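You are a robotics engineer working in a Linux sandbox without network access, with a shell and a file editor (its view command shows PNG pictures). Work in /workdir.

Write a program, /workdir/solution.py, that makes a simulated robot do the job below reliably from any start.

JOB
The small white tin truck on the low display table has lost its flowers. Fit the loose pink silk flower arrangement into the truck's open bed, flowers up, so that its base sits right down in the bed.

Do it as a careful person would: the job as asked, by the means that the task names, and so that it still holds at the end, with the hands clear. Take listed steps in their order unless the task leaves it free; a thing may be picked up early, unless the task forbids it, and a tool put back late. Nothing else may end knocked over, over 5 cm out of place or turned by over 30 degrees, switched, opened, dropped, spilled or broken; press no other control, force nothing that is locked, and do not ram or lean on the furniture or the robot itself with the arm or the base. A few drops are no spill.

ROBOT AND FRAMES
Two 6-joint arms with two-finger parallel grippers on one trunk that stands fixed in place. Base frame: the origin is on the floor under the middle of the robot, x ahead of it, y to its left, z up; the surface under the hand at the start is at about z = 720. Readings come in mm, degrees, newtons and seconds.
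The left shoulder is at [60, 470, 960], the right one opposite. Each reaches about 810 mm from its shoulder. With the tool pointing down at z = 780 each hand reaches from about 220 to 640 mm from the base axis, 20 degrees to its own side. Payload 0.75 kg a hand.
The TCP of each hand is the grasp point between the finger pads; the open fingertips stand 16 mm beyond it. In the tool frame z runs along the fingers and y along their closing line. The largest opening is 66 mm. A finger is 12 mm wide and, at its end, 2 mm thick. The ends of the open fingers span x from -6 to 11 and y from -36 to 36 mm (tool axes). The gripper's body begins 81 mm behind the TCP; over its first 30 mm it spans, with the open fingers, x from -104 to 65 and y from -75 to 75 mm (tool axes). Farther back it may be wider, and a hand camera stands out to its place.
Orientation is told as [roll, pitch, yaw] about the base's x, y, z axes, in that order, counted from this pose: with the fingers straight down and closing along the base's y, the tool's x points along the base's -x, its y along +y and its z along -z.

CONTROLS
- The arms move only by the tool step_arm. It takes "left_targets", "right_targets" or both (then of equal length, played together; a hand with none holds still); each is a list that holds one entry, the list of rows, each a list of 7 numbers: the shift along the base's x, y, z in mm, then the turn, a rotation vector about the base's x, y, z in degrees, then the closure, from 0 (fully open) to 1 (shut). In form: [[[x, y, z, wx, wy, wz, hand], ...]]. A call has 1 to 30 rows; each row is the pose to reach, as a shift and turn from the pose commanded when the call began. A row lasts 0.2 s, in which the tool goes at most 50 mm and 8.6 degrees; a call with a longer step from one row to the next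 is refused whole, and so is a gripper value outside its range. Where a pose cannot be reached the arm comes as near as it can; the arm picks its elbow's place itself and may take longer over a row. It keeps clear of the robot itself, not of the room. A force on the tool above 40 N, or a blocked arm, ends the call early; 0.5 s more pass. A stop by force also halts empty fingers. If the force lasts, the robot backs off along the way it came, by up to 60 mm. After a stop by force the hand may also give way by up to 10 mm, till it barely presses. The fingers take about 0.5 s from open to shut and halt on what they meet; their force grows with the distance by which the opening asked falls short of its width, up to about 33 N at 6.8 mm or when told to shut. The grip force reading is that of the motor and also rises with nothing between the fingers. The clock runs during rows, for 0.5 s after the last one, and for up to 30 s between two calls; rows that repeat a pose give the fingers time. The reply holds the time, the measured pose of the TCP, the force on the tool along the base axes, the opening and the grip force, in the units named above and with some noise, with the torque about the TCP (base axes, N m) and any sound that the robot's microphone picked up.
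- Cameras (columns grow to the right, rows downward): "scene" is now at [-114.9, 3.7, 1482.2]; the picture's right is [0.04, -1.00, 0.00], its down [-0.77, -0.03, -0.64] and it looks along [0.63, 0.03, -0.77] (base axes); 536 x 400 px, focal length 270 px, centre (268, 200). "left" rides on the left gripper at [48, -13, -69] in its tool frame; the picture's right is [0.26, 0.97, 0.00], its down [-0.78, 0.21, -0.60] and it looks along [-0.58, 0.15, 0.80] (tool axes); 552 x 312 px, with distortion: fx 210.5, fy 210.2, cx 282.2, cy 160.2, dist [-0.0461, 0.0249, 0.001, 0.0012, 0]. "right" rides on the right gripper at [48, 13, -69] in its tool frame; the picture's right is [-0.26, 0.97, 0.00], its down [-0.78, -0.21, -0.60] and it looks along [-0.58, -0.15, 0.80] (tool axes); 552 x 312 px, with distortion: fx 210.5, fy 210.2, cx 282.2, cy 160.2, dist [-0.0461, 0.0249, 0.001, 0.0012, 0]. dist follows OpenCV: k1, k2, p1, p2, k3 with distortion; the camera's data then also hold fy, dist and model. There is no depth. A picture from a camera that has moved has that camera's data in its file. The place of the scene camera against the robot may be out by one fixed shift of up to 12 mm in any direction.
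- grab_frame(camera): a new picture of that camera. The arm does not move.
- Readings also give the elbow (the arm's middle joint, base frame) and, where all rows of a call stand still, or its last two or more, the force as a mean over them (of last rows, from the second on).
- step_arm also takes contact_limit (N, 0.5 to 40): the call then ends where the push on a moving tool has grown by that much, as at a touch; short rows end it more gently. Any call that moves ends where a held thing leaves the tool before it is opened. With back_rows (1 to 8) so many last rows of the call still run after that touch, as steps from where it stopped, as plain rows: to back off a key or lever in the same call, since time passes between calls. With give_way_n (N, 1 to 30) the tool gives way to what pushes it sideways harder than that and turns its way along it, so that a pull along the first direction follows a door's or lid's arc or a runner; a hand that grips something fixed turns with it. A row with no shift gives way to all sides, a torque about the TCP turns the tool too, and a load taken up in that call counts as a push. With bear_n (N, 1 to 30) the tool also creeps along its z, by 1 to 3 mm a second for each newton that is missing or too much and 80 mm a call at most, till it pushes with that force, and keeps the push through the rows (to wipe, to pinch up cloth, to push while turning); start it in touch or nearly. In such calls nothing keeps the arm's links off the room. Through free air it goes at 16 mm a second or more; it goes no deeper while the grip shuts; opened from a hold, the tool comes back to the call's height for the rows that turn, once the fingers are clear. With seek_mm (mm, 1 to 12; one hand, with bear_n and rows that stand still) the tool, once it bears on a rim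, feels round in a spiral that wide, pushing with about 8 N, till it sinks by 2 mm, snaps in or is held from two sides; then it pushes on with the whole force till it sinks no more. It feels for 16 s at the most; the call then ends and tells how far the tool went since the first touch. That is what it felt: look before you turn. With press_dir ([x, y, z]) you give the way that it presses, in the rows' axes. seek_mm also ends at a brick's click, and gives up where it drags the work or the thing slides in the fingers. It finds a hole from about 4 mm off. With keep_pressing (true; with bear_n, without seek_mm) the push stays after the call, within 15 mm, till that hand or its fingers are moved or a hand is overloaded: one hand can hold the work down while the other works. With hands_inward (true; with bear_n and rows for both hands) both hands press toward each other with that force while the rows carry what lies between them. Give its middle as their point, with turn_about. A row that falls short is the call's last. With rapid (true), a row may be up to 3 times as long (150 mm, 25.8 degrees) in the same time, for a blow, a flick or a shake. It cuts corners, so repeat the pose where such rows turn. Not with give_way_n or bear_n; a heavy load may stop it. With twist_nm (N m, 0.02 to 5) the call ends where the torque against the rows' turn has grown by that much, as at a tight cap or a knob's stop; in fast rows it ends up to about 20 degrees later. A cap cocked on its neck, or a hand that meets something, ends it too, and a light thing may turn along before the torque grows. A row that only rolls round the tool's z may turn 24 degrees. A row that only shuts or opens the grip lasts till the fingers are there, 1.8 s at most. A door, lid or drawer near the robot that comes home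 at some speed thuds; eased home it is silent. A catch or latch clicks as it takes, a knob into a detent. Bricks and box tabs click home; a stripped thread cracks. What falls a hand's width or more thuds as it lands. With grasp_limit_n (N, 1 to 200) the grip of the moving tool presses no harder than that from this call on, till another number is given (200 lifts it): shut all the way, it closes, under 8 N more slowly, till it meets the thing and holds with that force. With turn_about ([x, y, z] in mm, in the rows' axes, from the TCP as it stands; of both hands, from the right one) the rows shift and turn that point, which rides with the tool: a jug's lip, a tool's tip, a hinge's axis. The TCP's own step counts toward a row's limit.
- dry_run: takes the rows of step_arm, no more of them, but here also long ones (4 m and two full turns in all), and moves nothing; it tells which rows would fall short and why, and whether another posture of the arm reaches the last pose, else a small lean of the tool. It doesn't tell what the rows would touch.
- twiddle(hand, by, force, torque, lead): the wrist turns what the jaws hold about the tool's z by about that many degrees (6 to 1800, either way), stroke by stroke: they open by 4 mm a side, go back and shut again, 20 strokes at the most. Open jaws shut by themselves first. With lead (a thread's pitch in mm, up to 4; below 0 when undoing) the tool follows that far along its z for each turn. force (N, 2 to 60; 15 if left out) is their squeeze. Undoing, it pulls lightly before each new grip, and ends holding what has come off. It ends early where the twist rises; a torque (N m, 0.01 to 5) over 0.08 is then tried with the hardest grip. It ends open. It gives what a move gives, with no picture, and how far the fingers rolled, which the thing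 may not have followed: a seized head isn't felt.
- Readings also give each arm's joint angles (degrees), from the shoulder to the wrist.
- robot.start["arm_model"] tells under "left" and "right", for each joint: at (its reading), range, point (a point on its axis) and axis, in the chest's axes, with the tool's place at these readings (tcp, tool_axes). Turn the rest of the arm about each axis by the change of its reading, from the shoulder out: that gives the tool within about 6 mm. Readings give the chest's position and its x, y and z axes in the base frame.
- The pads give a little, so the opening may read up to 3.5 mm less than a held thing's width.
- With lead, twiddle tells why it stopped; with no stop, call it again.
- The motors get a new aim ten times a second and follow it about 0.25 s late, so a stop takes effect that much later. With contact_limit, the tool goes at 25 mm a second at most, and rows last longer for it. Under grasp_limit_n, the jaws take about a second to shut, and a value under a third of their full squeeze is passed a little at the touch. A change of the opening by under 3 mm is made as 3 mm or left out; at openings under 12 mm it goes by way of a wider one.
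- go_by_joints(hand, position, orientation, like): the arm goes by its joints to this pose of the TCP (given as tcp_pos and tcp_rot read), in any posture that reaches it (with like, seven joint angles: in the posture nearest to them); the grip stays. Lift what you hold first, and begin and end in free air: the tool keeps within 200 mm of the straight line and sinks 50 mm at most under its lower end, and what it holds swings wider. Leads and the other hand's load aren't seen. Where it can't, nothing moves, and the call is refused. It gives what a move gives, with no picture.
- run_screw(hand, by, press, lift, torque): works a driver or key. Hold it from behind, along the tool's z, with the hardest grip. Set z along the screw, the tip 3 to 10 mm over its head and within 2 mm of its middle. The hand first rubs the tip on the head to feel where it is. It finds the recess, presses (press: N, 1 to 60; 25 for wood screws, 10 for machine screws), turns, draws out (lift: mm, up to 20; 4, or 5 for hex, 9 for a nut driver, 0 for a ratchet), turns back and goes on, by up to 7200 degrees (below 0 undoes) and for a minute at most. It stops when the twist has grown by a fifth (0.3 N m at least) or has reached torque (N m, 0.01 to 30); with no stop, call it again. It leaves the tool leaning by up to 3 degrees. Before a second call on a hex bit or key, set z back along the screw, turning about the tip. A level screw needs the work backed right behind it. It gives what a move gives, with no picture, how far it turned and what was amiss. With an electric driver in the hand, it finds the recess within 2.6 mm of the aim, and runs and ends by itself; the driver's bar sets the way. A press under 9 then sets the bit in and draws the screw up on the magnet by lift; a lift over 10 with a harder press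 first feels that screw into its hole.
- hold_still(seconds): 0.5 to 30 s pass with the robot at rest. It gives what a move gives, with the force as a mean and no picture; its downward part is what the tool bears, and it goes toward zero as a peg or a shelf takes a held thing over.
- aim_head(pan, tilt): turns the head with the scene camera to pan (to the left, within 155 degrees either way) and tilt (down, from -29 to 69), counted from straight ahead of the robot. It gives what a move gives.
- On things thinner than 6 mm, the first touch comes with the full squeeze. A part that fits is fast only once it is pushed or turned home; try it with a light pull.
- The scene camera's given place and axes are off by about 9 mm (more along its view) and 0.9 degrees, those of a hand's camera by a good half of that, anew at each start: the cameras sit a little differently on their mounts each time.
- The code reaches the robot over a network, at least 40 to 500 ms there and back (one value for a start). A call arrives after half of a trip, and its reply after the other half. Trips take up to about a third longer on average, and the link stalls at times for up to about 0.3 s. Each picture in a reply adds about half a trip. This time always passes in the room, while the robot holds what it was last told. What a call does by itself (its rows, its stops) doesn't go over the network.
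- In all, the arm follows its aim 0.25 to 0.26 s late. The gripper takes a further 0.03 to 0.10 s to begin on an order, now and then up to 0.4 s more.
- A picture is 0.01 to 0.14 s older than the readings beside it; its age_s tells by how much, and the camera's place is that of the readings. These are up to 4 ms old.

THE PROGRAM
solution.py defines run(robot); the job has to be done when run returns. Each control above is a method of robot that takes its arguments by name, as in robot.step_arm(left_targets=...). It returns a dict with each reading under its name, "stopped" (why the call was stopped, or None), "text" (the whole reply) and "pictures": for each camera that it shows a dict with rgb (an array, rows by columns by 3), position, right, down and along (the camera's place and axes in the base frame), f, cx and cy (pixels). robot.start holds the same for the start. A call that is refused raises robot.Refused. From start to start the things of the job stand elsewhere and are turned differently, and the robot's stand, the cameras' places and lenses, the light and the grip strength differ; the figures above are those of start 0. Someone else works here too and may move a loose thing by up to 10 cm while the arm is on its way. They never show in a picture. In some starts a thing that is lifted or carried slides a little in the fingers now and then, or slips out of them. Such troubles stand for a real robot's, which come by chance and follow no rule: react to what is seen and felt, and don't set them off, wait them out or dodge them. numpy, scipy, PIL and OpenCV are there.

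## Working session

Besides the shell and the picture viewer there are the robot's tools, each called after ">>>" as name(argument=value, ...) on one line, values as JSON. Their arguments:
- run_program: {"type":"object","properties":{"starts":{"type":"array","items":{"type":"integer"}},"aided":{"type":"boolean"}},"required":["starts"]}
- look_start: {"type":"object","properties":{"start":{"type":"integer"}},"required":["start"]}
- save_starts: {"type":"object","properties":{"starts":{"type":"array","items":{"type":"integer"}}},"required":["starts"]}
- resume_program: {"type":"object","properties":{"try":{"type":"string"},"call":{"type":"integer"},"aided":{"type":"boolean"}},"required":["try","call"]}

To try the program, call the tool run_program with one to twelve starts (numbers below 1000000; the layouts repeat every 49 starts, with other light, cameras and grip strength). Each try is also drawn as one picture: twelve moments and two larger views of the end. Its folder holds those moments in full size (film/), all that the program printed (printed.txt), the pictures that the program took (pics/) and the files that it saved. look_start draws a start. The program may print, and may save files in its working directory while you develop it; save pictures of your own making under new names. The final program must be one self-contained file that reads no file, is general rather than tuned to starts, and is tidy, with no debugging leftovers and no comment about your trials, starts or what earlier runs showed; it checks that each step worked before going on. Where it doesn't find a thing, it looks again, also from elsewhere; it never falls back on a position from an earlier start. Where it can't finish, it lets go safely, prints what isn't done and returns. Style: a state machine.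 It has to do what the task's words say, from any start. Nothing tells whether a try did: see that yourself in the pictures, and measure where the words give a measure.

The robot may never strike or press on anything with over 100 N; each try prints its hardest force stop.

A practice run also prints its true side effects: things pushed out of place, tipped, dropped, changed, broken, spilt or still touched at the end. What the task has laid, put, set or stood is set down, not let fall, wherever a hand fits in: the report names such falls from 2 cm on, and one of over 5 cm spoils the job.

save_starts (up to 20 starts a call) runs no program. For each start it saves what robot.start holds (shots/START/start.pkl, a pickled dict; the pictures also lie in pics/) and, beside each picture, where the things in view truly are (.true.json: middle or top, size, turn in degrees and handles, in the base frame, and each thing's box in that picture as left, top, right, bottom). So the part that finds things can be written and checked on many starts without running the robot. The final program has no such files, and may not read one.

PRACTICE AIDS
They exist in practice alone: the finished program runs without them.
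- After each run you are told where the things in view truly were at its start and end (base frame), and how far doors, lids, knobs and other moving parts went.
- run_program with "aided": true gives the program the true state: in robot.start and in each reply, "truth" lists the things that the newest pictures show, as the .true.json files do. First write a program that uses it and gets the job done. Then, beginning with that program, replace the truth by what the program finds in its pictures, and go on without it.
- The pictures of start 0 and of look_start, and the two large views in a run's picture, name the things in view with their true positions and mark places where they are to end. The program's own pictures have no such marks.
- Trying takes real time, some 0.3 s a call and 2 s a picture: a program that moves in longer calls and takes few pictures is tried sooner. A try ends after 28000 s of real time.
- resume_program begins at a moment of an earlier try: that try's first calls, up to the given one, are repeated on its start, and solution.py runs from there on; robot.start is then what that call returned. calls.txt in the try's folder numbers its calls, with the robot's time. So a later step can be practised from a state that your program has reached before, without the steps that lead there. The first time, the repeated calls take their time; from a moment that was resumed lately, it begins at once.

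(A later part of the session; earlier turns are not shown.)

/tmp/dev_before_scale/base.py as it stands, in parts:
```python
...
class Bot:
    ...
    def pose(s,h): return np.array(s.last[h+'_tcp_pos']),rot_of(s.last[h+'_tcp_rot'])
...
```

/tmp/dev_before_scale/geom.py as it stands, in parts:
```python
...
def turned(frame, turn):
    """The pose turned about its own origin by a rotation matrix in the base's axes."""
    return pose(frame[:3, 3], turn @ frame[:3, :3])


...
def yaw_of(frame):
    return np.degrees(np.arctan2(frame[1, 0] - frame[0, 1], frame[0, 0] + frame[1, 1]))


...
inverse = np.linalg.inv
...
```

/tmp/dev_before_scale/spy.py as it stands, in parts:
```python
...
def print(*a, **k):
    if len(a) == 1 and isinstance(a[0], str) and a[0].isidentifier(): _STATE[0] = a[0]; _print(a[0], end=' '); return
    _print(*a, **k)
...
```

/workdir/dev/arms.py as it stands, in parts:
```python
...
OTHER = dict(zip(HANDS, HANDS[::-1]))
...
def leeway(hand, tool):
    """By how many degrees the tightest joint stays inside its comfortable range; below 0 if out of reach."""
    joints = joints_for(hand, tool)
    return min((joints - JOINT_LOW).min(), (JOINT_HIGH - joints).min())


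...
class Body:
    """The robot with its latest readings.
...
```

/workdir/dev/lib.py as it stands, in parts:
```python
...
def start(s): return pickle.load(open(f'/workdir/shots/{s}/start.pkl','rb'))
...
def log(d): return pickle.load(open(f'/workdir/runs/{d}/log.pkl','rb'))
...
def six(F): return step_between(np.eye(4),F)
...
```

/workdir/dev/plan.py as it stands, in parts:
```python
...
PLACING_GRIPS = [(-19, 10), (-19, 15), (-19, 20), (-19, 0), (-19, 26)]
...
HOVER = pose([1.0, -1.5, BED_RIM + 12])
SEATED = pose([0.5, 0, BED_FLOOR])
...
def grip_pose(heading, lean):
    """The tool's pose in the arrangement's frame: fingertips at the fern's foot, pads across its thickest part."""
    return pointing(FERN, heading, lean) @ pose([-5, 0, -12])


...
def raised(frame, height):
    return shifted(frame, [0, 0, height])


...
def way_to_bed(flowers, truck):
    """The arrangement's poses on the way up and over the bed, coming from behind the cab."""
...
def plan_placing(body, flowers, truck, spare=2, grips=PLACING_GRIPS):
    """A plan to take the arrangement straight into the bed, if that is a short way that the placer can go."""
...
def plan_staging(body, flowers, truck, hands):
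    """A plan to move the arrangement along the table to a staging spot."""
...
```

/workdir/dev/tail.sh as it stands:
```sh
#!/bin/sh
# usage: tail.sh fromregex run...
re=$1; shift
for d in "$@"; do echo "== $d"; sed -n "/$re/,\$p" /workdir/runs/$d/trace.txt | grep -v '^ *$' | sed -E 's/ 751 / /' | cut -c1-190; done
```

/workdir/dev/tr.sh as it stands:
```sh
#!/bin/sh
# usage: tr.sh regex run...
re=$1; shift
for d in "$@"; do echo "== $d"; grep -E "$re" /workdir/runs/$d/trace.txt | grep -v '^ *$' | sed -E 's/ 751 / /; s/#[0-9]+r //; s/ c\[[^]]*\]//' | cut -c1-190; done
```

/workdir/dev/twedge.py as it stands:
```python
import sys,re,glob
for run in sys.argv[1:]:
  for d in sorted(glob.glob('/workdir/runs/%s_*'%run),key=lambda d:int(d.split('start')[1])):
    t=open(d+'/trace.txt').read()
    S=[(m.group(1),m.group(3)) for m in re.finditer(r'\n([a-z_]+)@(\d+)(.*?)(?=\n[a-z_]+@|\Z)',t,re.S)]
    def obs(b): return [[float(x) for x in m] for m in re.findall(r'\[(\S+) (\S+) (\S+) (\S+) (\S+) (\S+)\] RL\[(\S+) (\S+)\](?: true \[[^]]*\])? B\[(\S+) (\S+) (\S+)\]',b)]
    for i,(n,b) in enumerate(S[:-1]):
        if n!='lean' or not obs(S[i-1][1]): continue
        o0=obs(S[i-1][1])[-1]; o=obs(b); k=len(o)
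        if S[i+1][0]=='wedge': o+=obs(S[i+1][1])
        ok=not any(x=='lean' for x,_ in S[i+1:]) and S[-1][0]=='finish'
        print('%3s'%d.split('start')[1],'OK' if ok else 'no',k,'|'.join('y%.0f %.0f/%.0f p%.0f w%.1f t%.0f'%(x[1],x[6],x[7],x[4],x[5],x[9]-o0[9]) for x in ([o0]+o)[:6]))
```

>>> run_program(starts=[44,6,10,7,56,19,1,13,20,21], aided=true)

```text
start 44: the program ran to its end; ended at 176 s after 93 calls; force stops 0; side effects: none; picture: runs/042_start44/film.png
truly, at the start (base frame, mm): small silk flower arrangement middle [313.0, -254.0, 793.0], turned -104.0 degrees; third top-shelf truck bed top [467.0, 0.0, 751.0], turned 0.0 degrees; third top-shelf truck rear wheels middle [458.0, 0.0, 747.0], turned to 0.0 degrees (shut 0.0, open 360.0); small tin truck middle [555.0, 0.0, 804.0], turned 0.0 degrees
truly, at the end (base frame, mm): small silk flower arrangement middle [474.0, 9.0, 825.0], turned -3.0 degrees; navy ceramic pumpkin middle [578.0, 418.0, 814.0], turned -93.0 degrees
truly, parts that move: third top-shelf truck rear wheels turns from 0 (shut) to 360 (open) degrees: 0 at the start, -5.1 to 24.9 on the way, 9.4 at the end; third top-shelf truck front wheels turns from 0 (shut) to 360 (open) degrees: 0 at the start, -3 to 31.6 on the way, 12.6 at the end
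survey2 sight_truck2 look5 choose5 approach4 grasp4 lift3 recover1 enter2 finish1

start 6: the program ran to its end; ended at 130 s after 72 calls; force stops 0; side effects: none; picture: runs/042_start6/film.png
truly, at the start (base frame, mm): small silk flower arrangement middle [506.0, -156.0, 793.0], turned -66.0 degrees; third top-shelf truck bed top [517.0, 50.0, 751.0], turned 0.0 degrees; third top-shelf truck rear wheels middle [508.0, 50.0, 747.0], turned to 0.0 degrees (shut 0.0, open 360.0); small tin truck middle [605.0, 50.0, 804.0], turned 0.0 degrees
truly, at the end (base frame, mm): small silk flower arrangement middle [533.0, 59.0, 825.0], turned -2.0 degrees; navy ceramic pumpkin middle [628.0, 468.0, 814.0], turned -93.0 degrees
truly, parts that move: third top-shelf truck rear wheels turns from 0 (shut) to 360 (open) degrees: 0 at the start, -3.8 to 29 on the way, 29 at the end; third top-shelf truck front wheels turns from 0 (shut) to 360 (open) degrees: 0 at the start, -0.9 to 34.9 on the way, 34.9 at the end
look3 choose3 align2 enter2 finish1

start 10: the program ran to its end; ended at 124 s after 67 calls; force stops 0; side effects: none; picture: runs/042_start10/film.png
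truly, at the start (base frame, mm): small silk flower arrangement middle [319.0, -204.0, 793.0], turned -144.0 degrees; third top-shelf truck bed top [467.0, 0.0, 751.0], turned 0.0 degrees; third top-shelf truck rear wheels middle [458.0, 0.0, 747.0], turned to 0.0 degrees (shut 0.0, open 360.0); small tin truck middle [555.0, 0.0, 804.0], turned 0.0 degrees; boxwood sprig middle [747.0, -277.0, 740.0], turned 0.0 degrees
truly, at the end (base frame, mm): small silk flower arrangement middle [474.0, 9.0, 825.0], turned -3.0 degrees; navy ceramic pumpkin middle [578.0, 418.0, 814.0], turned -93.0 degrees
truly, parts that move: third top-shelf truck rear wheels turns from 0 (shut) to 360 (open) degrees: 0 at the start, -6.2 to 9.9 on the way, 8.5 at the end; third top-shelf truck front wheels turns from 0 (shut) to 360 (open) degrees: 0 at the start, -3.1 to 13.7 on the way, 12.5 at the end
look3 choose4 approach3 finish1

start 7: the program ran to its end; ended at 109 s after 60 calls; force stops 0; side effects: none; picture: runs/042_start7/film.png
truly, at the start (base frame, mm): small silk flower arrangement middle [397.0, -243.0, 793.0], turned -54.0 degrees; third top-shelf truck bed top [517.0, 0.0, 751.0], turned 0.0 degrees; small tin truck middle [605.0, 0.0, 804.0], turned 0.0 degrees
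truly, at the end (base frame, mm): small silk flower arrangement middle [523.0, 6.0, 825.0], turned -2.0 degrees; navy ceramic pumpkin middle [628.0, 418.0, 814.0], turned -93.0 degrees
truly, parts that move: third top-shelf truck rear wheels turns from 0 (shut) to 360 (open) degrees: 0 at the start, -3.1 to 10.5 on the way, 10.4 at the end; third top-shelf truck front wheels turns from 0 (shut) to 360 (open) degrees: 0 at the start, -0.9 to 13.6 on the way, 13.6 at the end
look3 choose3 finish1

start 56: the program ran to its end; ended at 157 s after 71 calls; force stops 0; side effects: none; picture: runs/042_start56/film.png
truly, at the start (base frame, mm): small silk flower arrangement middle [397.0, -243.0, 793.0], turned -54.0 degrees; third top-shelf truck bed top [517.0, 0.0, 751.0], turned 0.0 degrees; third top-shelf truck rear wheels middle [508.0, 0.0, 747.0], turned to 0.0 degrees (shut 0.0, open 360.0); small tin truck middle [605.0, 0.0, 804.0], turned 0.0 degrees
truly, at the end (base frame, mm): small silk flower arrangement middle [525.0, 9.0, 825.0], turned -3.0 degrees; navy ceramic pumpkin middle [628.0, 418.0, 814.0], turned -93.0 degrees
truly, parts that move: third top-shelf truck rear wheels turns from 0 (shut) to 360 (open) degrees: 0 at the start, -5 to 11.8 on the way, 10.6 at the end; third top-shelf truck front wheels turns from 0 (shut) to 360 (open) degrees: 0 at the start, -3.6 to 15.3 on the way, 13.2 at the end
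look3 choose3 approach3 grasp3 finish1

start 19: the program ran to its end; ended at 132 s after 72 calls; force stops 0; side effects: none; picture: runs/042_start19/film.png
truly, at the start (base frame, mm): small silk flower arrangement middle [361.0, -92.0, 793.0], turned -128.0 degrees; third top-shelf truck bed top [517.0, 100.0, 751.0], turned 0.0 degrees; small tin truck middle [605.0, 100.0, 804.0], turned 0.0 degrees; third top-shelf truck front wheels middle [695.0, 100.0, 747.0], turned to 0.0 degrees (shut 0.0, open 360.0)
truly, at the end (base frame, mm): small silk flower arrangement middle [531.0, 106.0, 825.0], turned -2.0 degrees
truly, parts that move: third top-shelf truck front wheels turns from 0 (shut) to 360 (open) degrees: 0 at the start, 0 to 29.7 on the way, 27.2 at the end; third top-shelf truck rear wheels turns from 0 (shut) to 360 (open) degrees: 0 at the start, -1.7 to 23.7 on the way, 21.3 at the end
look3 choose4 approach3 finish1

start 1: the program ran to its end; ended at 156 s after 86 calls; force stops 0; side effects: none; picture: runs/042_start1/film.png
truly, at the start (base frame, mm): small silk flower arrangement middle [336.0, -209.0, 793.0], turned 159.0 degrees; third top-shelf truck bed top [417.0, 50.0, 751.0], turned 0.0 degrees; small tin truck middle [505.0, 50.0, 804.0], turned 0.0 degrees; third top-shelf truck front wheels middle [595.0, 50.0, 747.0], turned to 0.0 degrees (shut 0.0, open 360.0); boxwood sprig middle [697.0, -227.0, 740.0], turned 0.0 degrees
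truly, at the end (base frame, mm): small silk flower arrangement middle [423.0, 44.0, 825.0], turned 2.0 degrees; navy ceramic pumpkin middle [528.0, 468.0, 814.0], turned -93.0 degrees; candle lid middle [734.0, 330.0, 1059.0], turned -92.0 degrees; jar candle middle [734.0, 330.0, 1004.0], turned -92.0 degrees
truly, parts that move: third top-shelf truck front wheels turns from 0 (shut) to 360 (open) degrees: 0 at the start, -1.3 to 16 on the way, 16 at the end; third top-shelf truck rear wheels turns from 0 (shut) to 360 (open) degrees: 0 at the start, -5 to 11.2 on the way, 11 at the end
look4 choose4 approach3 grasp3 stage2 align2 enter2 finish1

start 13: the program ran to its end; ended at 138 s after 72 calls; force stops 0; side effects: none; picture: runs/042_start13/film.png
truly, at the start (base frame, mm): small silk flower arrangement middle [281.0, -195.0, 793.0], turned -92.0 degrees; third top-shelf truck bed top [467.0, 50.0, 751.0], turned 0.0 degrees; third top-shelf truck rear wheels middle [458.0, 50.0, 747.0], turned to 0.0 degrees (shut 0.0, open 360.0); small tin truck middle [555.0, 50.0, 804.0], turned 0.0 degrees
truly, at the end (base frame, mm): small silk flower arrangement middle [475.0, 55.0, 825.0], turned -2.0 degrees; navy ceramic pumpkin middle [578.0, 468.0, 814.0], turned -93.0 degrees
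truly, parts that move: third top-shelf truck rear wheels turns from 0 (shut) to 360 (open) degrees: 0 at the start, -1.8 to 10.6 on the way, 10 at the end; third top-shelf truck front wheels turns from 0 (shut) to 360 (open) degrees: 0 at the start, 0 to 18.8 on the way, 18.5 at the end
look3 choose3 enter3 tip_in3 lean3 finish1

start 20: the program ran to its end; ended at 168 s after 83 calls; force stops 0; side effects: none; picture: runs/042_start20/film.png
truly, at the start (base frame, mm): small silk flower arrangement middle [300.0, -154.0, 793.0], turned 40.0 degrees; third top-shelf truck bed top [467.0, 100.0, 751.0], turned 0.0 degrees; third top-shelf truck rear wheels middle [458.0, 100.0, 747.0], turned to 0.0 degrees (shut 0.0, open 360.0); small tin truck middle [555.0, 100.0, 804.0], turned 0.0 degrees
truly, at the end (base frame, mm): small silk flower arrangement middle [494.0, 114.0, 825.0], turned -4.0 degrees; third top-shelf truck bed top [489.0, 115.0, 751.0], turned -4.0 degrees; navy ceramic pumpkin middle [578.0, 518.0, 814.0], turned -93.0 degrees; third top-shelf truck rear wheels middle [480.0, 115.0, 747.0], turned to 44.3 degrees (shut 0.0, open 360.0)
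truly, parts that move: third top-shelf truck rear wheels turns from 0 (shut) to 360 (open) degrees: 0 at the start, -9.7 to 48.1 on the way, 44.3 at the end; third top-shelf truck front wheels turns from 0 (shut) to 360 (open) degrees: 0 at the start, -7.8 to 57.7 on the way, 54 at the end
look3 choose4 approach3 enter2 tip_in2 lean2 wedge2 finish1

start 21: the program ran to its end; ended at 182 s after 90 calls; force stops 0; side effects: none; picture: runs/042_start21/film.png
truly, at the start (base frame, mm): small silk flower arrangement middle [474.0, -145.0, 793.0], turned -20.0 degrees; third top-shelf truck bed top [467.0, 50.0, 751.0], turned 0.0 degrees; third top-shelf truck rear wheels middle [458.0, 50.0, 747.0], turned to 0.0 degrees (shut 0.0, open 360.0); small tin truck middle [555.0, 50.0, 804.0], turned 0.0 degrees
truly, at the end (base frame, mm): small silk flower arrangement middle [473.0, 60.0, 825.0], turned -3.0 degrees; navy ceramic pumpkin middle [578.0, 468.0, 814.0], turned -93.0 degrees
truly, parts that move: third top-shelf truck rear wheels turns from 0 (shut) to 360 (open) degrees: 0 at the start, -1.7 to 15.2 on the way, 11.4 at the end; third top-shelf truck front wheels turns from 0 (shut) to 360 (open) degrees: 0 at the start, 0 to 22.1 on the way, 18 at the end
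look4 choose4 approach4 grasp4 stage2 finish1
```

```bash
cd /workdir/dev; python3 summ.py 042; python3 twedge.py 042; sh tail.sh '^align' 042_start20 | sed -E 's/#[0-9]+r T[0-9]+ H[0-9.]+ //'
```

```text
1 S T l a g8.4 st l a g8.4 st l l a g8.4 ^ A4 E A3 E t n W2(66/-0/0) LOW4(45/1/-0) I1(30/1/-1) OK B (5, -6, 2)
6 S T l a g8.4 st l l a g8.4 ^ A3 E A3 E t n4 W3(64/-1/-2) LOW2(59/0/-4) I1(31/-0/-0) OK B (13, 9, -2)
7 S T l a g8.6 st l l a g8.5 ^ A3 E t n W3(68/-1/-1) LOW2(57/2/-1) I1(33/0/0) OK B (5, 6, -2)
10 S T l a a g8.4 st l l a g8.5 ^ A2 E t n2 W3(68/-0/-0) LOW2(58/-0/-1) I1(56/-1/-2) P1(32/0/-0) I1(32/0/-0) OK B (4, 9, -3)
13 S T l a g8.3 st l l a g8.3 ^ A3 E t n E t n2 E t n W2(70/-0/-0) LOW2(60/0/-2) I1(35/1/-0) OK B (5, 5, -2)
19 S T l a a g8.3 st l l a g8.3 ^ A2 E t n3 W3(63/-2/0) LOW1(60/0/-0) I1(59/2/-2) P1(33/1/-1) I1(31/-0/-0) OK B (10, 6, -2)
20 S T l a a g8.2 st l l a g8.2 ^ A2 E t n2 W2(74/-0/-2) E t n2 W2(69/-1/0) LOW3(54/0/-3) I1(51/-1/-2) P1(30/-0/-1) I1(29/-1/-1) OK B (22, 15, -4)
21 S T l a g8.4 st l a g8.4 st l l a g22.3 a g8.4 ^ A2 E t n3 W3(63/-1/-0) LOW5(37/2/-1) I1(29/-1/-0) OK B (5, 11, -3)
44 S T l a g8.4 st l l a g8.4 ^ a g8.4 ^! REC S T l l a g8.4 ^ A3 E t n2 W2(72/-1/-5) E LOW I1(34/-0/0) OK B (2, 9, -3)
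56 S T l a g8.3 st l l a g21.8 a g8.3 ^ A2 E t n W2(68/-0/-0) LOW2(61/-0/-1) I1(60/-1/-1) P1(33/-0/0) I1(33/0/-0) OK B (4, 9, -3)
  1 OK 1 y-2 78/73 p-1 w0.0 t0|y-3 76/69 p0 w0.3 t3|y-0 72/72 p-0 w0.6 t4|y-0 66/66 p0 w0.3 t4
  6 OK 3 y-2 78/71 p1 w-0.1 t0|y-2 79/73 p0 w1.0 t3|y-2 79/73 p-1 w1.1 t5|y-2 75/68 p0 w0.2 t8|y-0 72/70 p0 w2.0 t9|y-1 72/72 p1 w1.5 t10
  7 OK 1 y-1 74/69 p0 w0.8 t0|y-2 74/69 p0 w0.9 t3|y-1 72/70 p1 w0.8 t4|y-1 73/73 p1 w0.8 t5|y-0 68/67 p-1 w0.3 t7
 10 OK 2 y-3 73/67 p-0 w0.8 t0|y-2 77/72 p-0 w1.3 t3|y-2 76/70 p-0 w0.7 t6|y-0 72/71 p0 w1.3 t6|y-0 72/71 p0 w1.2 t8|y-1 68/67 p-0 w0.3 t9
 13 no 1 y-3 79/73 p0 w0.3 t0|y-2 81/76 p-1 w0.5 t2
 13 no 2 y-3 76/71 p-1 w0.3 t0|y-2 77/70 p0 w-0.2 t0|y-2 81/75 p-0 w1.3 t3
 13 OK 1 y-3 74/70 p0 w0.8 t0|y-2 75/70 p0 w1.0 t4|y1 72/71 p0 w1.3 t7|y-2 70/70 p-0 w0.5 t7
 19 OK 3 y-4 76/71 p0 w0.5 t0|y-2 78/74 p-1 w0.9 t3|y-3 78/71 p-0 w0.2 t4|y-4 77/70 p-0 w0.6 t9|y-0 72/70 p-0 w0.8 t9|y-2 71/72 p-0 w0.4 t10
 20 no 2 y-2 76/71 p0 w0.2 t0|y-2 77/71 p0 w0.3 t1|y-4 78/70 p0 w1.0 t3|y-0 73/74 p-1 w2.4 t9|y0 74/73 p-2 w0.5 t9
 20 OK 2 y-3 73/69 p0 w0.9 t0|y-4 71/61 p1 w-0.4 t1|y-1 73/71 p-1 w0.9 t4|y-1 71/68 p-1 w-0.0 t7|y-0 70/69 p0 w0.4 t9
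 21 OK 3 y-2 78/73 p0 w0.8 t0|y-2 77/71 p0 w0.4 t2|y-2 78/73 p0 w1.2 t6|y-3 78/72 p-0 w0.8 t8|y-1 71/69 p0 w0.9 t10|y-2 71/73 p-0 w0.4 t11
 44 OK 2 y-2 76/72 p0 w0.7 t0|y-3 78/72 p0 w0.6 t3|y-3 77/71 p-0 w0.3 t7|y-0 74/73 p-0 w2.5 t11|y-0 71/70 p-5 w0.2 t10
 56 OK 1 y-2 74/70 p-1 w0.7 t0|y-2 75/70 p0 w1.5 t3|y1 73/74 p-0 w1.9 t8|y-1 69/68 p-0 w0.2 t8
== 042_start20
align@75 [-17.1 0.6 128.2 0.0 2.5 -0.3] RL[129 129] true [-18 0 128] B[467 100 0] g8.2 
    e[-1 2 -1] fz6 [-0.5 -0.8 99.1 0.0 0.1 -0.4] RL[99 99] true [-1 -1 98] B[467 100 0] g8.2 
enter@82 >-2,81,-1.5 e[-1 0 -2] fz5 [-0.3 -0.0 73.9 -2.0 1.3 2.4] RL[75 73] true [-1 -1 75] B[463 100 0] g8.2 
tip_in@86 >-6,73,-4.3 e[-0 1 1] fz-1 [1.6 -1.5 73.7 -3.6 0.1 0.2] RL[76 71] true [1 -2 74] B[464 96 1] g8.2 
lean@90 >4,72,-4.5 e[-2 -2 2] fz-2 [0.6 -1.7 74.0 -4.8 0.2 0.3] RL[77 71] true [1 -1 74] B[463 97 1] g8.2 
    >4,72,-4.5 e[-2 -3 3] fz-2 [1.0 -3.6 73.9 -6.0 0.0 1.0] RL[78 70] true [2 -4 75] B[464 99 0] g8.2 
wedge@96 >6,70,0.3 e[-2 -2 -1] fz-3 [0.9 -0.1 73.4 1.1 -1.0 2.4] RL[73 74] true [1 1 73] B[469 105 -1] g8.2 
    >4,65,0.3 e[1 -1 9] fz4 [-0.9 0.2 73.8 -0.5 -1.6 0.5] RL[74 73] true [-1 1 74] B[471 105 -1] g8.2 
enter@103 >-2,81,-1.5 e[0 1 -3] fz-8 [-3.4 -2.0 77.1 -1.8 0.8 0.8] RL[78 76] true [-2 -0 77] B[467 105 -1] g8.2 
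tip_in@107 >-8,73,-4.3 e[1 2 -1] fz1 [-1.4 -2.9 71.4 -3.2 0.1 0.9] RL[73 69] true [0 -1 71] B[468 104 -1] g8.2 
lean@110 >4,72,-4.5 e[-2 -3 -2] fz-1 [-0.3 -3.9 65.9 -8.4 0.9 -0.4] RL[71 61] true [-0 -5 70] B[463 105 -1] g8.2 
    >4,72,-4.5 e[-1 -2 -7] fz-5 [0.6 -1.1 71.9 -1.9 -0.8 0.9] RL[73 71] true [2 1 71] B[467 108 -2] g8.2 
wedge@117 >6,70,0.3 e[-1 -2 1] fz-1 [2.7 -0.8 69.8 -2.0 -0.6 -0.0] RL[71 68] true [2 -1 70] B[467 111 -3] g8.5 
    >6,70,0.8 e[-1 -0 -1] fz-4 [1.0 -0.3 69.4 -0.9 0.4 0.4] RL[70 69] true [2 -1 70] B[465 113 -3] g8.8 
lower@124 >0,58,0.0 e[-1 1 1] fz6 [-0.3 -0.6 64.3 1.5 -2.3 0.0] RL[63 65] true [1 1 62] B[471 114 -3] g8.8 
    >0,53,0.0 e[-1 -1 4] fz8 #25r T53 H8.1 [-0.2 1.0 54.8 -0.2 -2.8 0.2] RL[55 54] true [1 -0 56] B[471 115 -3] g8.5 
    >0,44,0.0 e[3 0 9] fz1 [0.5 0.6 53.5 0.2 -2.7 -0.2] RL[53 53] true [1 -0 55] B[476 116 -4] g8.5 
    g8.5> e[3 -1 10] fz-9 
inspect@146 H7.3 H7.3 H7.3 [-0.3 0.7 51.4 -0.7 -2.4 0.1] RL[52 51] true [0 -2 54] B[477 116 -4] g65.6 
press@146 e[1 -1 -4] fz-5 e[-2 2 -7] fz5 e[3 2 7] fz15 H7.2 [3.0 1.9 30.2 -0.3 -0.7 0.2] RL[30 30] true [3 -1 31] B[490 115 -4] g0.0 
    e[1 -2 6] fz-8 
inspect@161 H10.2 H3.8 H10.2 [3.9 1.3 29.4 -0.7 -0.8 -0.4] RL[30 29] true [3 -1 32] B[489 115 -4] g0.0 
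finish@161 
```

>>> run_program(starts=[98,100,101,102,103,106,107,109,110,112,113,114], aided=true)

```text
start 98: the program ran to its end; ended at 238 s after 124 calls; force stops 0; side effects: none; picture: runs/043_start98/film.png
truly, at the start (base frame, mm): small silk flower arrangement middle [328.0, -152.0, 793.0], turned -180.0 degrees; third top-shelf truck bed top [467.0, 50.0, 751.0], turned 0.0 degrees; third top-shelf truck rear wheels middle [458.0, 50.0, 747.0], turned to 0.0 degrees (shut 0.0, open 360.0); small tin truck middle [555.0, 50.0, 804.0], turned 0.0 degrees
truly, at the end (base frame, mm): small silk flower arrangement middle [466.0, 53.0, 825.0], turned -1.0 degrees; navy ceramic pumpkin middle [578.0, 468.0, 814.0], turned -93.0 degrees
truly, parts that move: third top-shelf truck rear wheels turns from 0 (shut) to 360 (open) degrees: 0 at the start, -5.8 to 20.3 on the way, -4 at the end; third top-shelf truck front wheels turns from 0 (shut) to 360 (open) degrees: 0 at the start, 0 to 22.9 on the way, 2.7 at the end
survey2 sight_truck2 look6 choose7 approach5 grasp4 stage2 lift2 carry_over2 recover1 align2 enter3 tip_in2 lean2 finish1

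start 100: the program ran to its end; ended at 163 s after 83 calls; force stops 0; side effects: none; picture: runs/043_start100/film.png
truly, at the start (base frame, mm): small silk flower arrangement middle [349.0, -147.0, 793.0], turned 4.0 degrees; third top-shelf truck bed top [517.0, 100.0, 751.0], turned 0.0 degrees; small tin truck middle [605.0, 100.0, 804.0], turned 0.0 degrees
truly, at the end (base frame, mm): small silk flower arrangement middle [525.0, 93.0, 825.0], turned 2.0 degrees
truly, parts that move: third top-shelf truck rear wheels turns from 0 (shut) to 360 (open) degrees: 0 at the start, -8.5 to 22.9 on the way, 22.9 at the end; third top-shelf truck front wheels turns from 0 (shut) to 360 (open) degrees: 0 at the start, -8.5 to 22.7 on the way, 22.7 at the end
look3 choose3 align3 enter5 tip_in2 finish1

start 101: the program ran to its end; ended at 235 s after 128 calls; force stops 0; side effects: none; picture: runs/043_start101/film.png
truly, at the start (base frame, mm): small silk flower arrangement middle [292.0, -206.0, 793.0], turned -166.0 degrees; third top-shelf truck bed top [467.0, 50.0, 751.0], turned 0.0 degrees; third top-shelf truck rear wheels middle [458.0, 50.0, 747.0], turned to 0.0 degrees (shut 0.0, open 360.0); small tin truck middle [555.0, 50.0, 804.0], turned 0.0 degrees; boxwood sprig middle [747.0, -227.0, 740.0], turned 0.0 degrees
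truly, at the end (base frame, mm): small silk flower arrangement middle [476.0, 53.0, 825.0], turned -1.0 degrees; navy ceramic pumpkin middle [578.0, 468.0, 814.0], turned -93.0 degrees
truly, parts that move: third top-shelf truck rear wheels turns from 0 (shut) to 360 (open) degrees: 0 at the start, -0.3 to 17.5 on the way, 16.9 at the end; third top-shelf truck front wheels turns from 0 (shut) to 360 (open) degrees: 0 at the start, 0 to 23.2 on the way, 22.9 at the end
look7 choose8 approach7 grasp6 stage5 align2 enter2 finish1

start 102: the program ran to its end; ended at 206 s after 113 calls; force stops 0; side effects: none; picture: runs/043_start102/film.png
truly, at the start (base frame, mm): small silk flower arrangement middle [412.0, -213.0, 793.0], turned -19.0 degrees; third top-shelf truck bed top [467.0, 50.0, 751.0], turned 0.0 degrees; third top-shelf truck rear wheels middle [458.0, 50.0, 747.0], turned to 0.0 degrees (shut 0.0, open 360.0); small tin truck middle [555.0, 50.0, 804.0], turned 0.0 degrees
truly, at the end (base frame, mm): small silk flower arrangement middle [473.0, 56.0, 825.0], turned -1.0 degrees; navy ceramic pumpkin middle [578.0, 468.0, 814.0], turned -93.0 degrees
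truly, parts that move: third top-shelf truck rear wheels turns from 0 (shut) to 360 (open) degrees: 0 at the start, -1.4 to 14.1 on the way, 10 at the end; third top-shelf truck front wheels turns from 0 (shut) to 360 (open) degrees: 0 at the start, 0 to 17.3 on the way, 14 at the end
survey2 sight_truck2 look6 choose6 approach5 grasp5 stage3 lift2 carry_over2 recover1 align2 enter2 finish1

start 103: the program ran to its end; ended at 130 s after 74 calls; force stops 0; side effects: none; picture: runs/043_start103/film.png
truly, at the start (base frame, mm): small silk flower arrangement middle [410.0, -95.0, 793.0], turned -101.0 degrees; third top-shelf truck bed top [467.0, 100.0, 751.0], turned 0.0 degrees; third top-shelf truck rear wheels middle [458.0, 100.0, 747.0], turned to 0.0 degrees (shut 0.0, open 360.0); small tin truck middle [555.0, 100.0, 804.0], turned 0.0 degrees
truly, at the end (base frame, mm): small silk flower arrangement middle [475.0, 99.0, 825.0], turned 1.0 degrees; navy ceramic pumpkin middle [578.0, 518.0, 814.0], turned -93.0 degrees; third top-shelf truck rear wheels middle [464.0, 99.0, 747.0], turned to 15.6 degrees (shut 0.0, open 360.0)
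truly, parts that move: third top-shelf truck rear wheels turns from 0 (shut) to 360 (open) degrees: 0 at the start, -7.8 to 18.7 on the way, 15.6 at the end; third top-shelf truck front wheels turns from 0 (shut) to 360 (open) degrees: 0 at the start, -7.8 to 22 on the way, 19.7 at the end
look3 choose3 align2 enter2 finish1

start 106: the program ran to its end; ended at 122 s after 66 calls; force stops 0; side effects: none; picture: runs/043_start106/film.png
truly, at the start (base frame, mm): small silk flower arrangement middle [366.0, -156.0, 793.0], turned -91.0 degrees; third top-shelf truck bed top [417.0, 50.0, 751.0], turned 0.0 degrees; third top-shelf truck rear wheels middle [408.0, 50.0, 747.0], turned to 0.0 degrees (shut 0.0, open 360.0); small tin truck middle [505.0, 50.0, 804.0], turned 0.0 degrees; boxwood sprig middle [697.0, -227.0, 740.0], turned 0.0 degrees
truly, at the end (base frame, mm): small silk flower arrangement middle [422.0, 53.0, 825.0], turned -1.0 degrees; third top-shelf truck bed top [421.0, 53.0, 751.0], turned -1.0 degrees; navy ceramic pumpkin middle [528.0, 468.0, 814.0], turned -93.0 degrees; candle lid middle [734.0, 330.0, 1059.0], turned -92.0 degrees; jar candle middle [734.0, 330.0, 1004.0], turned -92.0 degrees
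truly, parts that move: third top-shelf truck rear wheels turns from 0 (shut) to 360 (open) degrees: 0 at the start, -2.1 to 9.9 on the way, 9.6 at the end; third top-shelf truck front wheels turns from 0 (shut) to 360 (open) degrees: 0 at the start, 0 to 14.9 on the way, 14.7 at the end
look3 choose3 finish1

start 107: the program ran to its end; ended at 114 s after 64 calls; force stops 0; side effects: none; picture: runs/043_start107/film.png
truly, at the start (base frame, mm): small silk flower arrangement middle [459.0, -149.0, 793.0], turned 21.0 degrees; third top-shelf truck bed top [517.0, 50.0, 751.0], turned 0.0 degrees; third top-shelf truck rear wheels middle [508.0, 50.0, 747.0], turned to 0.0 degrees (shut 0.0, open 360.0); small tin truck middle [605.0, 50.0, 804.0], turned 0.0 degrees
truly, at the end (base frame, mm): small silk flower arrangement middle [527.0, 56.0, 825.0], turned -2.0 degrees; navy ceramic pumpkin middle [628.0, 468.0, 814.0], turned -93.0 degrees
truly, parts that move: third top-shelf truck rear wheels turns from 0 (shut) to 360 (open) degrees: 0 at the start, -5.9 to 23.8 on the way, 15.3 at the end; third top-shelf truck front wheels turns from 0 (shut) to 360 (open) degrees: 0 at the start, -3.6 to 27.7 on the way, 19.2 at the end
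look3 choose3 finish1

start 109: the program ran to its end; ended at 147 s after 65 calls; force stops 0; side effects: none; picture: runs/043_start109/film.png
truly, at the start (base frame, mm): small silk flower arrangement middle [288.0, -67.0, 793.0], turned -72.0 degrees; third top-shelf truck bed top [467.0, 100.0, 751.0], turned 0.0 degrees; third top-shelf truck rear wheels middle [458.0, 100.0, 747.0], turned to 0.0 degrees (shut 0.0, open 360.0); small tin truck middle [555.0, 100.0, 804.0], turned 0.0 degrees
truly, at the end (base frame, mm): small silk flower arrangement middle [473.0, 103.0, 825.0], turned -1.0 degrees; navy ceramic pumpkin middle [578.0, 518.0, 814.0], turned -93.0 degrees; third top-shelf truck rear wheels middle [462.0, 104.0, 747.0], turned to 9.1 degrees (shut 0.0, open 360.0)
truly, parts that move: third top-shelf truck rear wheels turns from 0 (shut) to 360 (open) degrees: 0 at the start, -0.9 to 14.1 on the way, 9.1 at the end; third top-shelf truck front wheels turns from 0 (shut) to 360 (open) degrees: 0 at the start, 0 to 17.6 on the way, 12.8 at the end
look3 choose3 finish1

start 110: the program ran to its end; ended at 154 s after 73 calls; force stops 0; side effects: none; picture: runs/043_start110/film.png
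truly, at the start (base frame, mm): small silk flower arrangement middle [357.0, -138.0, 793.0], turned 108.0 degrees; third top-shelf truck bed top [467.0, 100.0, 751.0], turned 0.0 degrees; third top-shelf truck rear wheels middle [458.0, 100.0, 747.0], turned to 0.0 degrees (shut 0.0, open 360.0); small tin truck middle [555.0, 100.0, 804.0], turned 0.0 degrees
truly, at the end (base frame, mm): small silk flower arrangement middle [475.0, 100.0, 825.0], turned 0.0 degrees; navy ceramic pumpkin middle [578.0, 518.0, 814.0], turned -93.0 degrees; third top-shelf truck rear wheels middle [464.0, 100.0, 747.0], turned to 12.8 degrees (shut 0.0, open 360.0)
truly, parts that move: third top-shelf truck rear wheels turns from 0 (shut) to 360 (open) degrees: 0 at the start, -1 to 12.8 on the way, 12.8 at the end; third top-shelf truck front wheels turns from 0 (shut) to 360 (open) degrees: 0 at the start, 0 to 15.9 on the way, 15.9 at the end
look4 choose4 approach3 grasp3 stage2 finish1

start 112: the program ran to its end; ended at 120 s after 60 calls; force stops 0; side effects: none; picture: runs/043_start112/film.png
truly, at the start (base frame, mm): small silk flower arrangement middle [397.0, -228.0, 793.0], turned -158.0 degrees; third top-shelf truck bed top [467.0, 0.0, 751.0], turned 0.0 degrees; third top-shelf truck rear wheels middle [458.0, 0.0, 747.0], turned to 0.0 degrees (shut 0.0, open 360.0); small tin truck middle [555.0, 0.0, 804.0], turned 0.0 degrees; boxwood sprig middle [747.0, -277.0, 740.0], turned 0.0 degrees
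truly, at the end (base frame, mm): small silk flower arrangement middle [471.0, 2.0, 825.0], turned -1.0 degrees; navy ceramic pumpkin middle [578.0, 418.0, 814.0], turned -93.0 degrees
truly, parts that move: third top-shelf truck rear wheels turns from 0 (shut) to 360 (open) degrees: 0 at the start, -3.3 to 6.5 on the way, 2 at the end; third top-shelf truck front wheels turns from 0 (shut) to 360 (open) degrees: 0 at the start, 0 to 9.9 on the way, 5.4 at the end
look3 choose3 finish1

start 113: the program ran to its end; ended at 129 s after 70 calls; force stops 0; side effects: none; picture: runs/043_start113/film.png
truly, at the start (base frame, mm): small silk flower arrangement middle [369.0, -171.0, 793.0], turned -151.0 degrees; third top-shelf truck bed top [417.0, 50.0, 751.0], turned 0.0 degrees; third top-shelf truck rear wheels middle [408.0, 50.0, 747.0], turned to 0.0 degrees (shut 0.0, open 360.0); small tin truck middle [505.0, 50.0, 804.0], turned 0.0 degrees; jar candle middle [734.0, 330.0, 1004.0], turned -92.0 degrees; candle lid middle [734.0, 330.0, 1059.0], turned -92.0 degrees; navy ceramic pumpkin middle [528.0, 468.0, 814.0], turned -93.0 degrees; candle lid middle [724.0, 340.0, 849.0], turned -124.0 degrees; jar candle middle [724.0, 340.0, 794.0], turned -124.0 degrees
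truly, at the end (base frame, mm): small silk flower arrangement middle [429.0, 61.0, 825.0], turned -3.0 degrees; navy ceramic pumpkin middle [528.0, 468.0, 814.0], turned -93.0 degrees; candle lid middle [734.0, 330.0, 1059.0], turned -92.0 degrees; jar candle middle [734.0, 330.0, 1004.0], turned -92.0 degrees; third top-shelf truck rear wheels middle [415.0, 62.0, 747.0], turned to 16.0 degrees (shut 0.0, open 360.0); candle lid middle [742.0, 430.0, 1059.0], turned -88.0 degrees
truly, parts that move: third top-shelf truck rear wheels turns from 0 (shut) to 360 (open) degrees: 0 at the start, -2.3 to 16.7 on the way, 16 at the end; third top-shelf truck front wheels turns from 0 (shut) to 360 (open) degrees: 0 at the start, 0 to 23.5 on the way, 23 at the end
look3 choose4 approach3 finish1

start 114: the program ran to its end; ended at 177 s after 90 calls; force stops 0; side effects: none; picture: runs/043_start114/film.png
truly, at the start (base frame, mm): small silk flower arrangement middle [315.0, -116.0, 793.0], turned 20.0 degrees; third top-shelf truck bed top [467.0, 100.0, 751.0], turned 0.0 degrees; third top-shelf truck rear wheels middle [458.0, 100.0, 747.0], turned to 0.0 degrees (shut 0.0, open 360.0); small tin truck middle [555.0, 100.0, 804.0], turned 0.0 degrees
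truly, at the end (base frame, mm): small silk flower arrangement middle [474.0, 108.0, 825.0], turned -2.0 degrees; navy ceramic pumpkin middle [578.0, 518.0, 814.0], turned -93.0 degrees; third top-shelf truck rear wheels middle [463.0, 108.0, 747.0], turned to 11.2 degrees (shut 0.0, open 360.0)
truly, parts that move: third top-shelf truck rear wheels turns from 0 (shut) to 360 (open) degrees: 0 at the start, -0.1 to 19.9 on the way, 11.2 at the end; third top-shelf truck front wheels turns from 0 (shut) to 360 (open) degrees: 0 at the start, 0 to 24.1 on the way, 15.4 at the end
look4 choose4 approach4 grasp4 stage2 finish1
```

```bash
cd /workdir/dev; python3 summ.py 043; sh tr.sh '^(look|choose|stage|approach|grasp)' 043_start101 | cut -c1-110; sh tail.sh '^align' 043_start100 | sed -E 's/#[0-9]+r T[0-9]+ H[0-9.]+ //' | head -24
```

```text
98 S T l a a g8.3 st l l a g8.4 ^ ! REC S T l a g8.4 st l l a g8.4 ^ A2 E A3 E t n2 E t n2 W3(67/-0/-0) LOW1(67/1/-2) I1(65/2/-3) P2(30/-1/-1) I1(30/-2/-0) OK B (-3, 3, -1)
100 S T l a g8.7 st l l a g8.4 ^ A2 E t E A5 E A2 E t n2 W2(72/1/-4) E LOW3(46/-1/-1) I1(30/1/-0) OK B (6, -7, 2)
101 S T l a a g8.4 st l a g8.5 st l a g8.8 st l a g8.5 st l a g8.6 st l l a g8.5 ^ A2 E A3 E t n3 W2(68/-1/-2) LOW5(36/-1/-1) I1(32/-0/0) OK B (7, 3, -1)
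102 S T l a g8.4 st l a g8.4 st l a g8.4 st l l a g8.4 ^ ! REC S T l a g8.4 ^ A2 E A2 E t n W3(69/-0/-0) LOW4(32/-0/-0) I1(32/0/0) OK B (4, 6, -1)
103 S T l a g8.5 st l l a g8.3 ^ A2 E A3 E t n W3(64/-0/-0) LOW5(40/0/-1) I1(33/0/-0) OK B (6, -1, 1)
106 S T l a g8.4 st l l a g8.4 ^ A3 E t n2 W1(70/-1/0) LOW3(34/-1/-1) I1(31/0/-1) OK B (4, 3, -1)
107 S T l a g8.3 st l l a g8.2 ^ A4 E t n W2(69/-2/-5) LOW I1(69/-2/-6) P1(32/0/-0) I1(32/0/-0) OK B (7, 6, -2)
109 S T l a g8.5 st l l a g8.5 ^ A2 E t n W3(67/-1/-1) LOW5(34/-2/-0) I1(34/0/0) OK B (4, 4, -1)
110 S T l a g8.2 st l a g8.2 st l l a g8.2 ^ A2 E t n W2(68/-1/0) LOW4(38/-0/-1) I1(27/-2/-0) OK B (5, 0, 0)
112 S T l a g8.2 st l l a g8.6 ^ A2 E t n W2(70/-0/-0) LOW1(68/-1/-1) I1(67/-1/-1) P1(31/-1/-0) I1(29/-1/-1) OK B (1, 3, -1)
113 S T l a2 a g8.3 st l l a g8.3 ^ A2 E t n3 W3(64/-0/-0) LOW1(58/-1/-4) I1(57/-1/-4) P1(31/-0/0) I1(32/0/-0) OK B (7, 11, -3)
114 S2 T l a g8.2 st l l a g7.1 a g8.2 st l a g8.5 ^ A4 E t n2 W2(68/-1/-1) LOW1(65/-1/-1) I1(63/-1/-2) P1(34/0/-0) I1(33/-0/-0) OK B (4, 8, -2)
== 043_start101
look@16 F14.4 true [-178 -256 0] y-166 t0 B[467 50 0] 
choose@19 right False 161 0 
approach@19 H3.2 F8.5 true [-89 -242 0] y-166 t0 B[467 50 0] 
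choose@23 right False 161 0 
approach@23 H13.9 true [-89 -242 0] y-166 t0 B[467 50 0] 
grasp@26 gap 8.4 
stage@33 g8.3> 
look@46 F16.5 true [-123 -190 0] y-13 t0 B[467 50 0] 
choose@51 right False -19 10 
approach@51 H12.7 true [-123 -190 0] y-13 t0 B[467 50 0] 
grasp@56 gap 8.5 
stage@62 g8.4> 
look@69 F17.9 true [-118 -188 0] y-14 t0 B[467 50 0] 
choose@73 right False -19 10 
approach@73 H13.3 true [-118 -188 0] y-14 t0 B[467 50 0] 
grasp@78 gap 8.8 
stage@84 g8.4> 
look@90 F17.3 true [-126 -191 0] y-11 t0 B[467 50 0] 
choose@94 right False -19 10 
approach@94 H12.4 true [-126 -191 0] y-11 t0 B[467 50 0] 
grasp@99 gap 8.5 
stage@104 g8.4> 
look@111 F17.3 true [-122 -190 0] y-13 t0 B[467 50 0] 
choose@116 right False -19 10 
approach@116 H12.2 true [-122 -190 0] y-13 t0 B[467 50 0] 
grasp@120 gap 8.6 
stage@126 g8.4> 
look@133 F16.1 true [-121 -189 0] y-15 t0 B[467 50 0] 
choose@137 left True -19 26 
look@140 #15l F9.3 true [-121 -189 0] y-15 t0 B[467 50 0] 
choose@144 left True -19 26 
approach@147 #16l H9.3 F9.3 true [-121 -189 0] y-15 t0 B[467 50 0] 
grasp@150 gap 8.5 
== 043_start100
align@66 [-18.5 -4.2 128.7 -0.7 0.3 -2.0] RL[129 128] true [-18 -5 128] B[517 100 0] g8.4 
    e[1 -0 2] fz-2 [2.6 -2.9 100.3 -0.6 -0.1 0.5] RL[101 100] true [2 -4 100] B[517 100 0] g8.4 
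enter@73 >-2,81,-1.5 e[3 -1 4] fz14 [-2.8 0.2 82.8 -0.1 4.3 0.9] RL[84 83] true [-2 -0 83] B[513 100 0] g8.4 
tip_in@78 >-6,73,-4.3 e[0 1 14] fz4 [-3.6 -1.5 85.2 -1.7 3.5 -0.7] RL[87 85] true [-3 -1 85] B[513 100 0] g8.4 
enter@83 >-2,81,-1.5 e[-0 1 6] fz6 [-3.9 -2.4 88.0 -1.3 0.2 -0.7] RL[89 87] true [-4 -1 88] B[518 100 0] g8.4 
align@87 [-3.6 -2.0 87.8 -1.4 0.3 -0.5] RL[89 87] true [-3 -1 88] B[517 100 0] g8.4 
    e[-1 1 -14] fz-2 [-0.4 0.2 84.2 0.5 1.5 0.2] RL[84 85] true [0 2 84] B[514 100 0] g8.4 
    e[-1 1 -7] fz-2 [-0.4 2.4 92.1 0.9 0.3 -0.3] RL[92 93] true [-0 2 91] B[514 100 0] g8.4 
    e[1 -3 2] fz-6 [3.4 -5.6 101.5 -0.8 -0.6 0.0] RL[102 101] true [3 -6 101] B[515 100 0] g8.4 
    e[1 -0 3] fz-6 [1.2 -2.4 101.4 -0.3 0.1 -0.1] RL[102 101] true [1 -3 101] B[515 100 0] g8.4 
enter@100 >-2,81,-1.5 e[1 1 6] fz12 [-2.8 -0.4 87.1 -0.6 0.5 -0.4] RL[87 87] true [-3 -0 87] B[519 100 0] g8.4 
align@105 [-2.9 -0.3 87.3 -0.3 0.7 -0.4] RL[88 87] true [-4 -0 87] B[519 100 0] g8.4 
    e[-1 1 -4] fz-3 [0.4 -0.9 95.2 0.1 0.3 0.2] RL[95 95] true [-0 -1 94] B[517 100 0] g8.4 
enter@109 >-2,81,-1.5 e[-2 2 -2] fz4 [-1.4 0.4 76.6 -2.4 0.8 0.9] RL[78 75] true [-2 0 77] B[516 100 0] g8.4 
tip_in@113 >-6,73,-4.3 e[1 -0 2] fz-5 [-1.6 -2.9 76.7 -4.1 -0.8 -0.1] RL[79 74] true [-1 -3 76] B[520 96 1] g8.4 
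    >-6,72,-4.3 e[1 -1 4] fz-0 [-1.1 -2.8 76.2 -4.5 -0.5 0.2] RL[79 73] true [-0 -3 75] B[520 91 3] g8.4 
lean@119 >4,72,-4.5 e[-2 -3 2] fz-4 [-2.3 -1.6 74.0 -4.7 0.1 0.3] RL[77 71] true [-2 -1 73] B[517 93 2] g8.4 
    >4,72,-4.5 e[-1 -3 2] fz-5 [-1.1 -1.0 73.4 -4.9 -0.3 -0.0] RL[76 70] true [-1 -1 73] B[517 94 2] g8.4 
wedge@125 >6,70,0.3 e[-1 -2 2] fz-2 [-0.9 0.4 71.2 -0.8 0.2 1.3] RL[72 71] true [-0 0 71] B[516 95 1] g8.4 
    >4,65,0.3 e[-1 -1 3] fz7 [-1.4 0.3 72.1 0.6 -3.5 0.2] RL[71 72] true [-0 1 70] B[523 96 1] g8.4 
enter@132 >-2,81,-1.5 e[1 -0 -2] fz-12 [-1.5 -0.3 70.3 -2.2 -1.5 0.6] RL[71 69] true [3 0 76] B[517 95 2] g8.4 
lower@137 >0,59,0.0 e[1 1 -1] fz-1 [-1.9 0.1 63.9 -0.1 1.8 0.3] RL[64 64] true [-1 -1 64] B[522 96 1] g8.4 
    >0,53,0.0 e[-3 0 -5] fz1 [-1.4 -0.8 46.7 -1.4 -0.8 -0.2] RL[47 46] true [-2 -3 48] B[518 96 1] g8.4 
```

```bash
cd /workdir/dev; cat > tstage.py <<'E'
from lib import *
class R: start=start(0)
b=Body(R)
for d in sys.argv[1:]:
    L=log(d); print(d)
    for k,l in enumerate(L):
        if l['tag']!='approach' or L[k-1]['tag']=='approach': continue
        j=l['job']; b.bias=j['bias']; h=j['hand']; T=j['truck_for'][h]; F=j['flowers']; r=inverse(T)@F
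        msg='%d %s at %s y%d '%(k,h,r[:2,3].round(),yaw_of(r))
        best=[min(leeway('left',turned(s@grip_pose(*g),b.bias['left'].T)) for s in st) for g in PLACING_GRIPS for st in ([raised(F,55),F],way_to_bed(F,T),[T@HOVER,T@SEATED])]
        p=plan_placing(b,F,T,2 if h=='left' else 8)
        if not p:
            p=plan_staging(b,F,T,(h,OTHER[h])); r=inverse(T)@p.path[-1]; msg+='-> %s %s y%d '%(p.hand,r[:2,3].round(),yaw_of(r))
        print(msg,np.reshape(best,(-1,3)).round().astype(int).tolist(),'bias',six(pose(turn=b.bias['left']))[3:])
E
python3 tstage.py 043_start101 043_start102 043_start110 043_start114 042_start1 042_start21 041_start34
```

```text
043_start101
4 right at [-166. -254.] y-166 -> right [-120. -180.] y-15  [[-12, -12, 28], [-12, -12, 31], [-12, -12, 34], [-12, -12, 14], [-12, -12, 33]] bias [ 1.1 -1.4  1.2]
7 right at [-123. -187.] y-12 -> right [-120. -180.] y-14  [[-12, -12, 28], [-12, -12, 31], [4, -12, 34], [-12, -12, 14], [14, 7, 33]] bias [ 1.1 -1.4  1.2]
9 right at [-117. -186.] y-14 -> right [-120. -180.] y-15  [[-12, -12, 28], [-12, -12, 31], [4, -12, 34], [-12, -12, 14], [14, 8, 33]] bias [ 1.1 -1.4  1.2]
11 right at [-126. -188.] y-11 -> right [-120. -180.] y-14  [[-12, -12, 28], [-12, -12, 31], [1, -12, 34], [-12, -12, 14], [13, 3, 33]] bias [ 1.1 -1.4  1.2]
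13 right at [-122. -187.] y-13 -> right [-120. -180.] y-14  [[-12, -12, 28], [-12, -12, 31], [4, -12, 34], [-12, -12, 14], [14, 6, 33]] bias [ 1.1 -1.4  1.2]
16 left at [-123. -185.] y-14  [[-12, -12, 27], [-12, -12, 30], [4, -12, 33], [-12, -12, 12], [14, 8, 32]] bias [ 2.3 -1.   1.2]
043_start102
4 right at [ -53. -262.] y-18 -> right [-110. -180.] y-14  [[-12, -12, 28], [-12, -12, 31], [-12, -12, 33], [-12, -12, 17], [-12, -12, 31]] bias [ 2.5  1.2 -1.8]
6 right at [-111. -188.] y-13 -> right [-110. -180.] y-15  [[-12, -12, 28], [-12, -12, 31], [4, -12, 33], [-12, -12, 17], [13, 8, 31]] bias [ 2.5  1.2 -1.8]
8 right at [-112. -189.] y-10 -> right [-110. -180.] y-15  [[-12, -12, 28], [-12, -12, 31], [-3, -12, 33], [-12, -12, 17], [11, 2, 31]] bias [ 2.5  1.2 -1.8]
11 left at [-119. -190.] y-18  [[-12, -12, 28], [-12, -12, 31], [5, -12, 33], [-12, -12, 14], [14, 9, 32]] bias [ 3.1  0.5 -1.7]
16 left at [-206.  -40.] y-1  [[37, 34, 28], [37, 38, 31], [34, 41, 33], [34, 20, 15], [32, 39, 31]] bias [ 2.7  1.4 -1.8]
043_start110
4 right at [ -22. -219.] y108 -> right [ -80. -180.] y0  [[-12, -12, 33], [-12, -12, 36], [-12, -12, 38], [-12, -12, 27], [-12, -12, 30]] bias [ 1.  -2.2 -3.9]
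6 right at [ -76. -188.] y0 -> right [ -80. -180.] y0  [[-12, -12, 33], [-12, -12, 36], [7, -12, 38], [-12, -12, 27], [14, 7, 30]] bias [ 1.  -2.2 -3.9]
9 left at [ -82. -180.] y0  [[-12, -12, 33], [0, -12, 36], [12, -4, 38], [-12, -12, 27], [16, 14, 31]] bias [-0.4 -1.2 -3.9]
043_start114
5 right at [-151. -220.] y21 -> right [-100. -180.] y0  [[-12, -12, 33], [-12, -12, 35], [-12, -12, 35], [-12, -12, 26], [-12, -12, 28]] bias [ 1.8 -1.1 -2. ]
8 left at [-122. -238.] y-1 -> left [-100. -180.] y0  [[-12, -12, 35], [-12, -12, 37], [-12, -12, 35], [-12, -12, 28], [-12, -12, 28]] bias [ 1.7 -0.8 -2. ]
11 left at [-108. -183.] y0  [[2, -12, 34], [13, -3, 37], [16, 12, 36], [-12, -12, 28], [19, 22, 28]] bias [ 1.6 -1.1 -2. ]
042_start1
4 right at [ -73. -261.] y159 -> right [ -90. -180.] y-14  [[-12, -12, 33], [-12, -12, 36], [-12, -12, 38], [-12, -12, 27], [-12, -12, 33]] bias [ 0.6 -0.9 -1.8]
6 right at [ -91. -191.] y-15 -> right [ -90. -180.] y-15  [[-12, -12, 33], [-12, -12, 36], [3, -12, 38], [-12, -12, 27], [13, 6, 33]] bias [ 0.6 -0.9 -1.8]
9 left at [ -91. -182.] y-13  [[-12, -12, 33], [-12, -12, 35], [8, -12, 37], [-12, -12, 26], [14, 10, 34]] bias [ 0.6 -0.9 -1.8]
042_start21
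4 right at [   2. -193.] y-19 -> right [-140. -160.] y-14  [[-12, -12, 22], [-12, -12, 26], [-12, -12, 29], [-12, -12, -12], [-12, -12, 32]] bias [-3.6 -0.8 -0.4]
6 right at [-145. -164.] y-10 -> right [-140. -160.] y-14  [[-12, -12, 22], [-12, -12, 26], [2, -12, 29], [-12, -12, -12], [13, 5, 32]] bias [-3.6 -0.8 -0.4]
9 left at [-139. -160.] y-12  [[-12, -12, 24], [3, -12, 28], [13, 4, 30], [-12, -12, 5], [17, 20, 33]] bias [-3.4  1.2 -0.3]
041_start34
4 right at [-136. -241.] y71 -> right [-150. -140.] y-45  [[-12, -12, -12], [-12, -12, 4], [-12, -12, 19], [-12, -12, -12], [-12, -12, 24]] bias [-7.2  1.7  5.3]
6 right at [-148. -149.] y-46 -> right [-150. -140.] y-45  [[-12, -12, -12], [-12, -12, 4], [-4, -12, 19], [-12, -12, -12], [15, 7, 24]] bias [-7.2  1.7  5.3]
10 left at [-147. -138.] y-44  [[-12, -12, -2], [3, -12, 16], [14, 8, 22], [-12, -12, -12], [19, 24, 25]] bias [-5.3  3.1  5.4]
```

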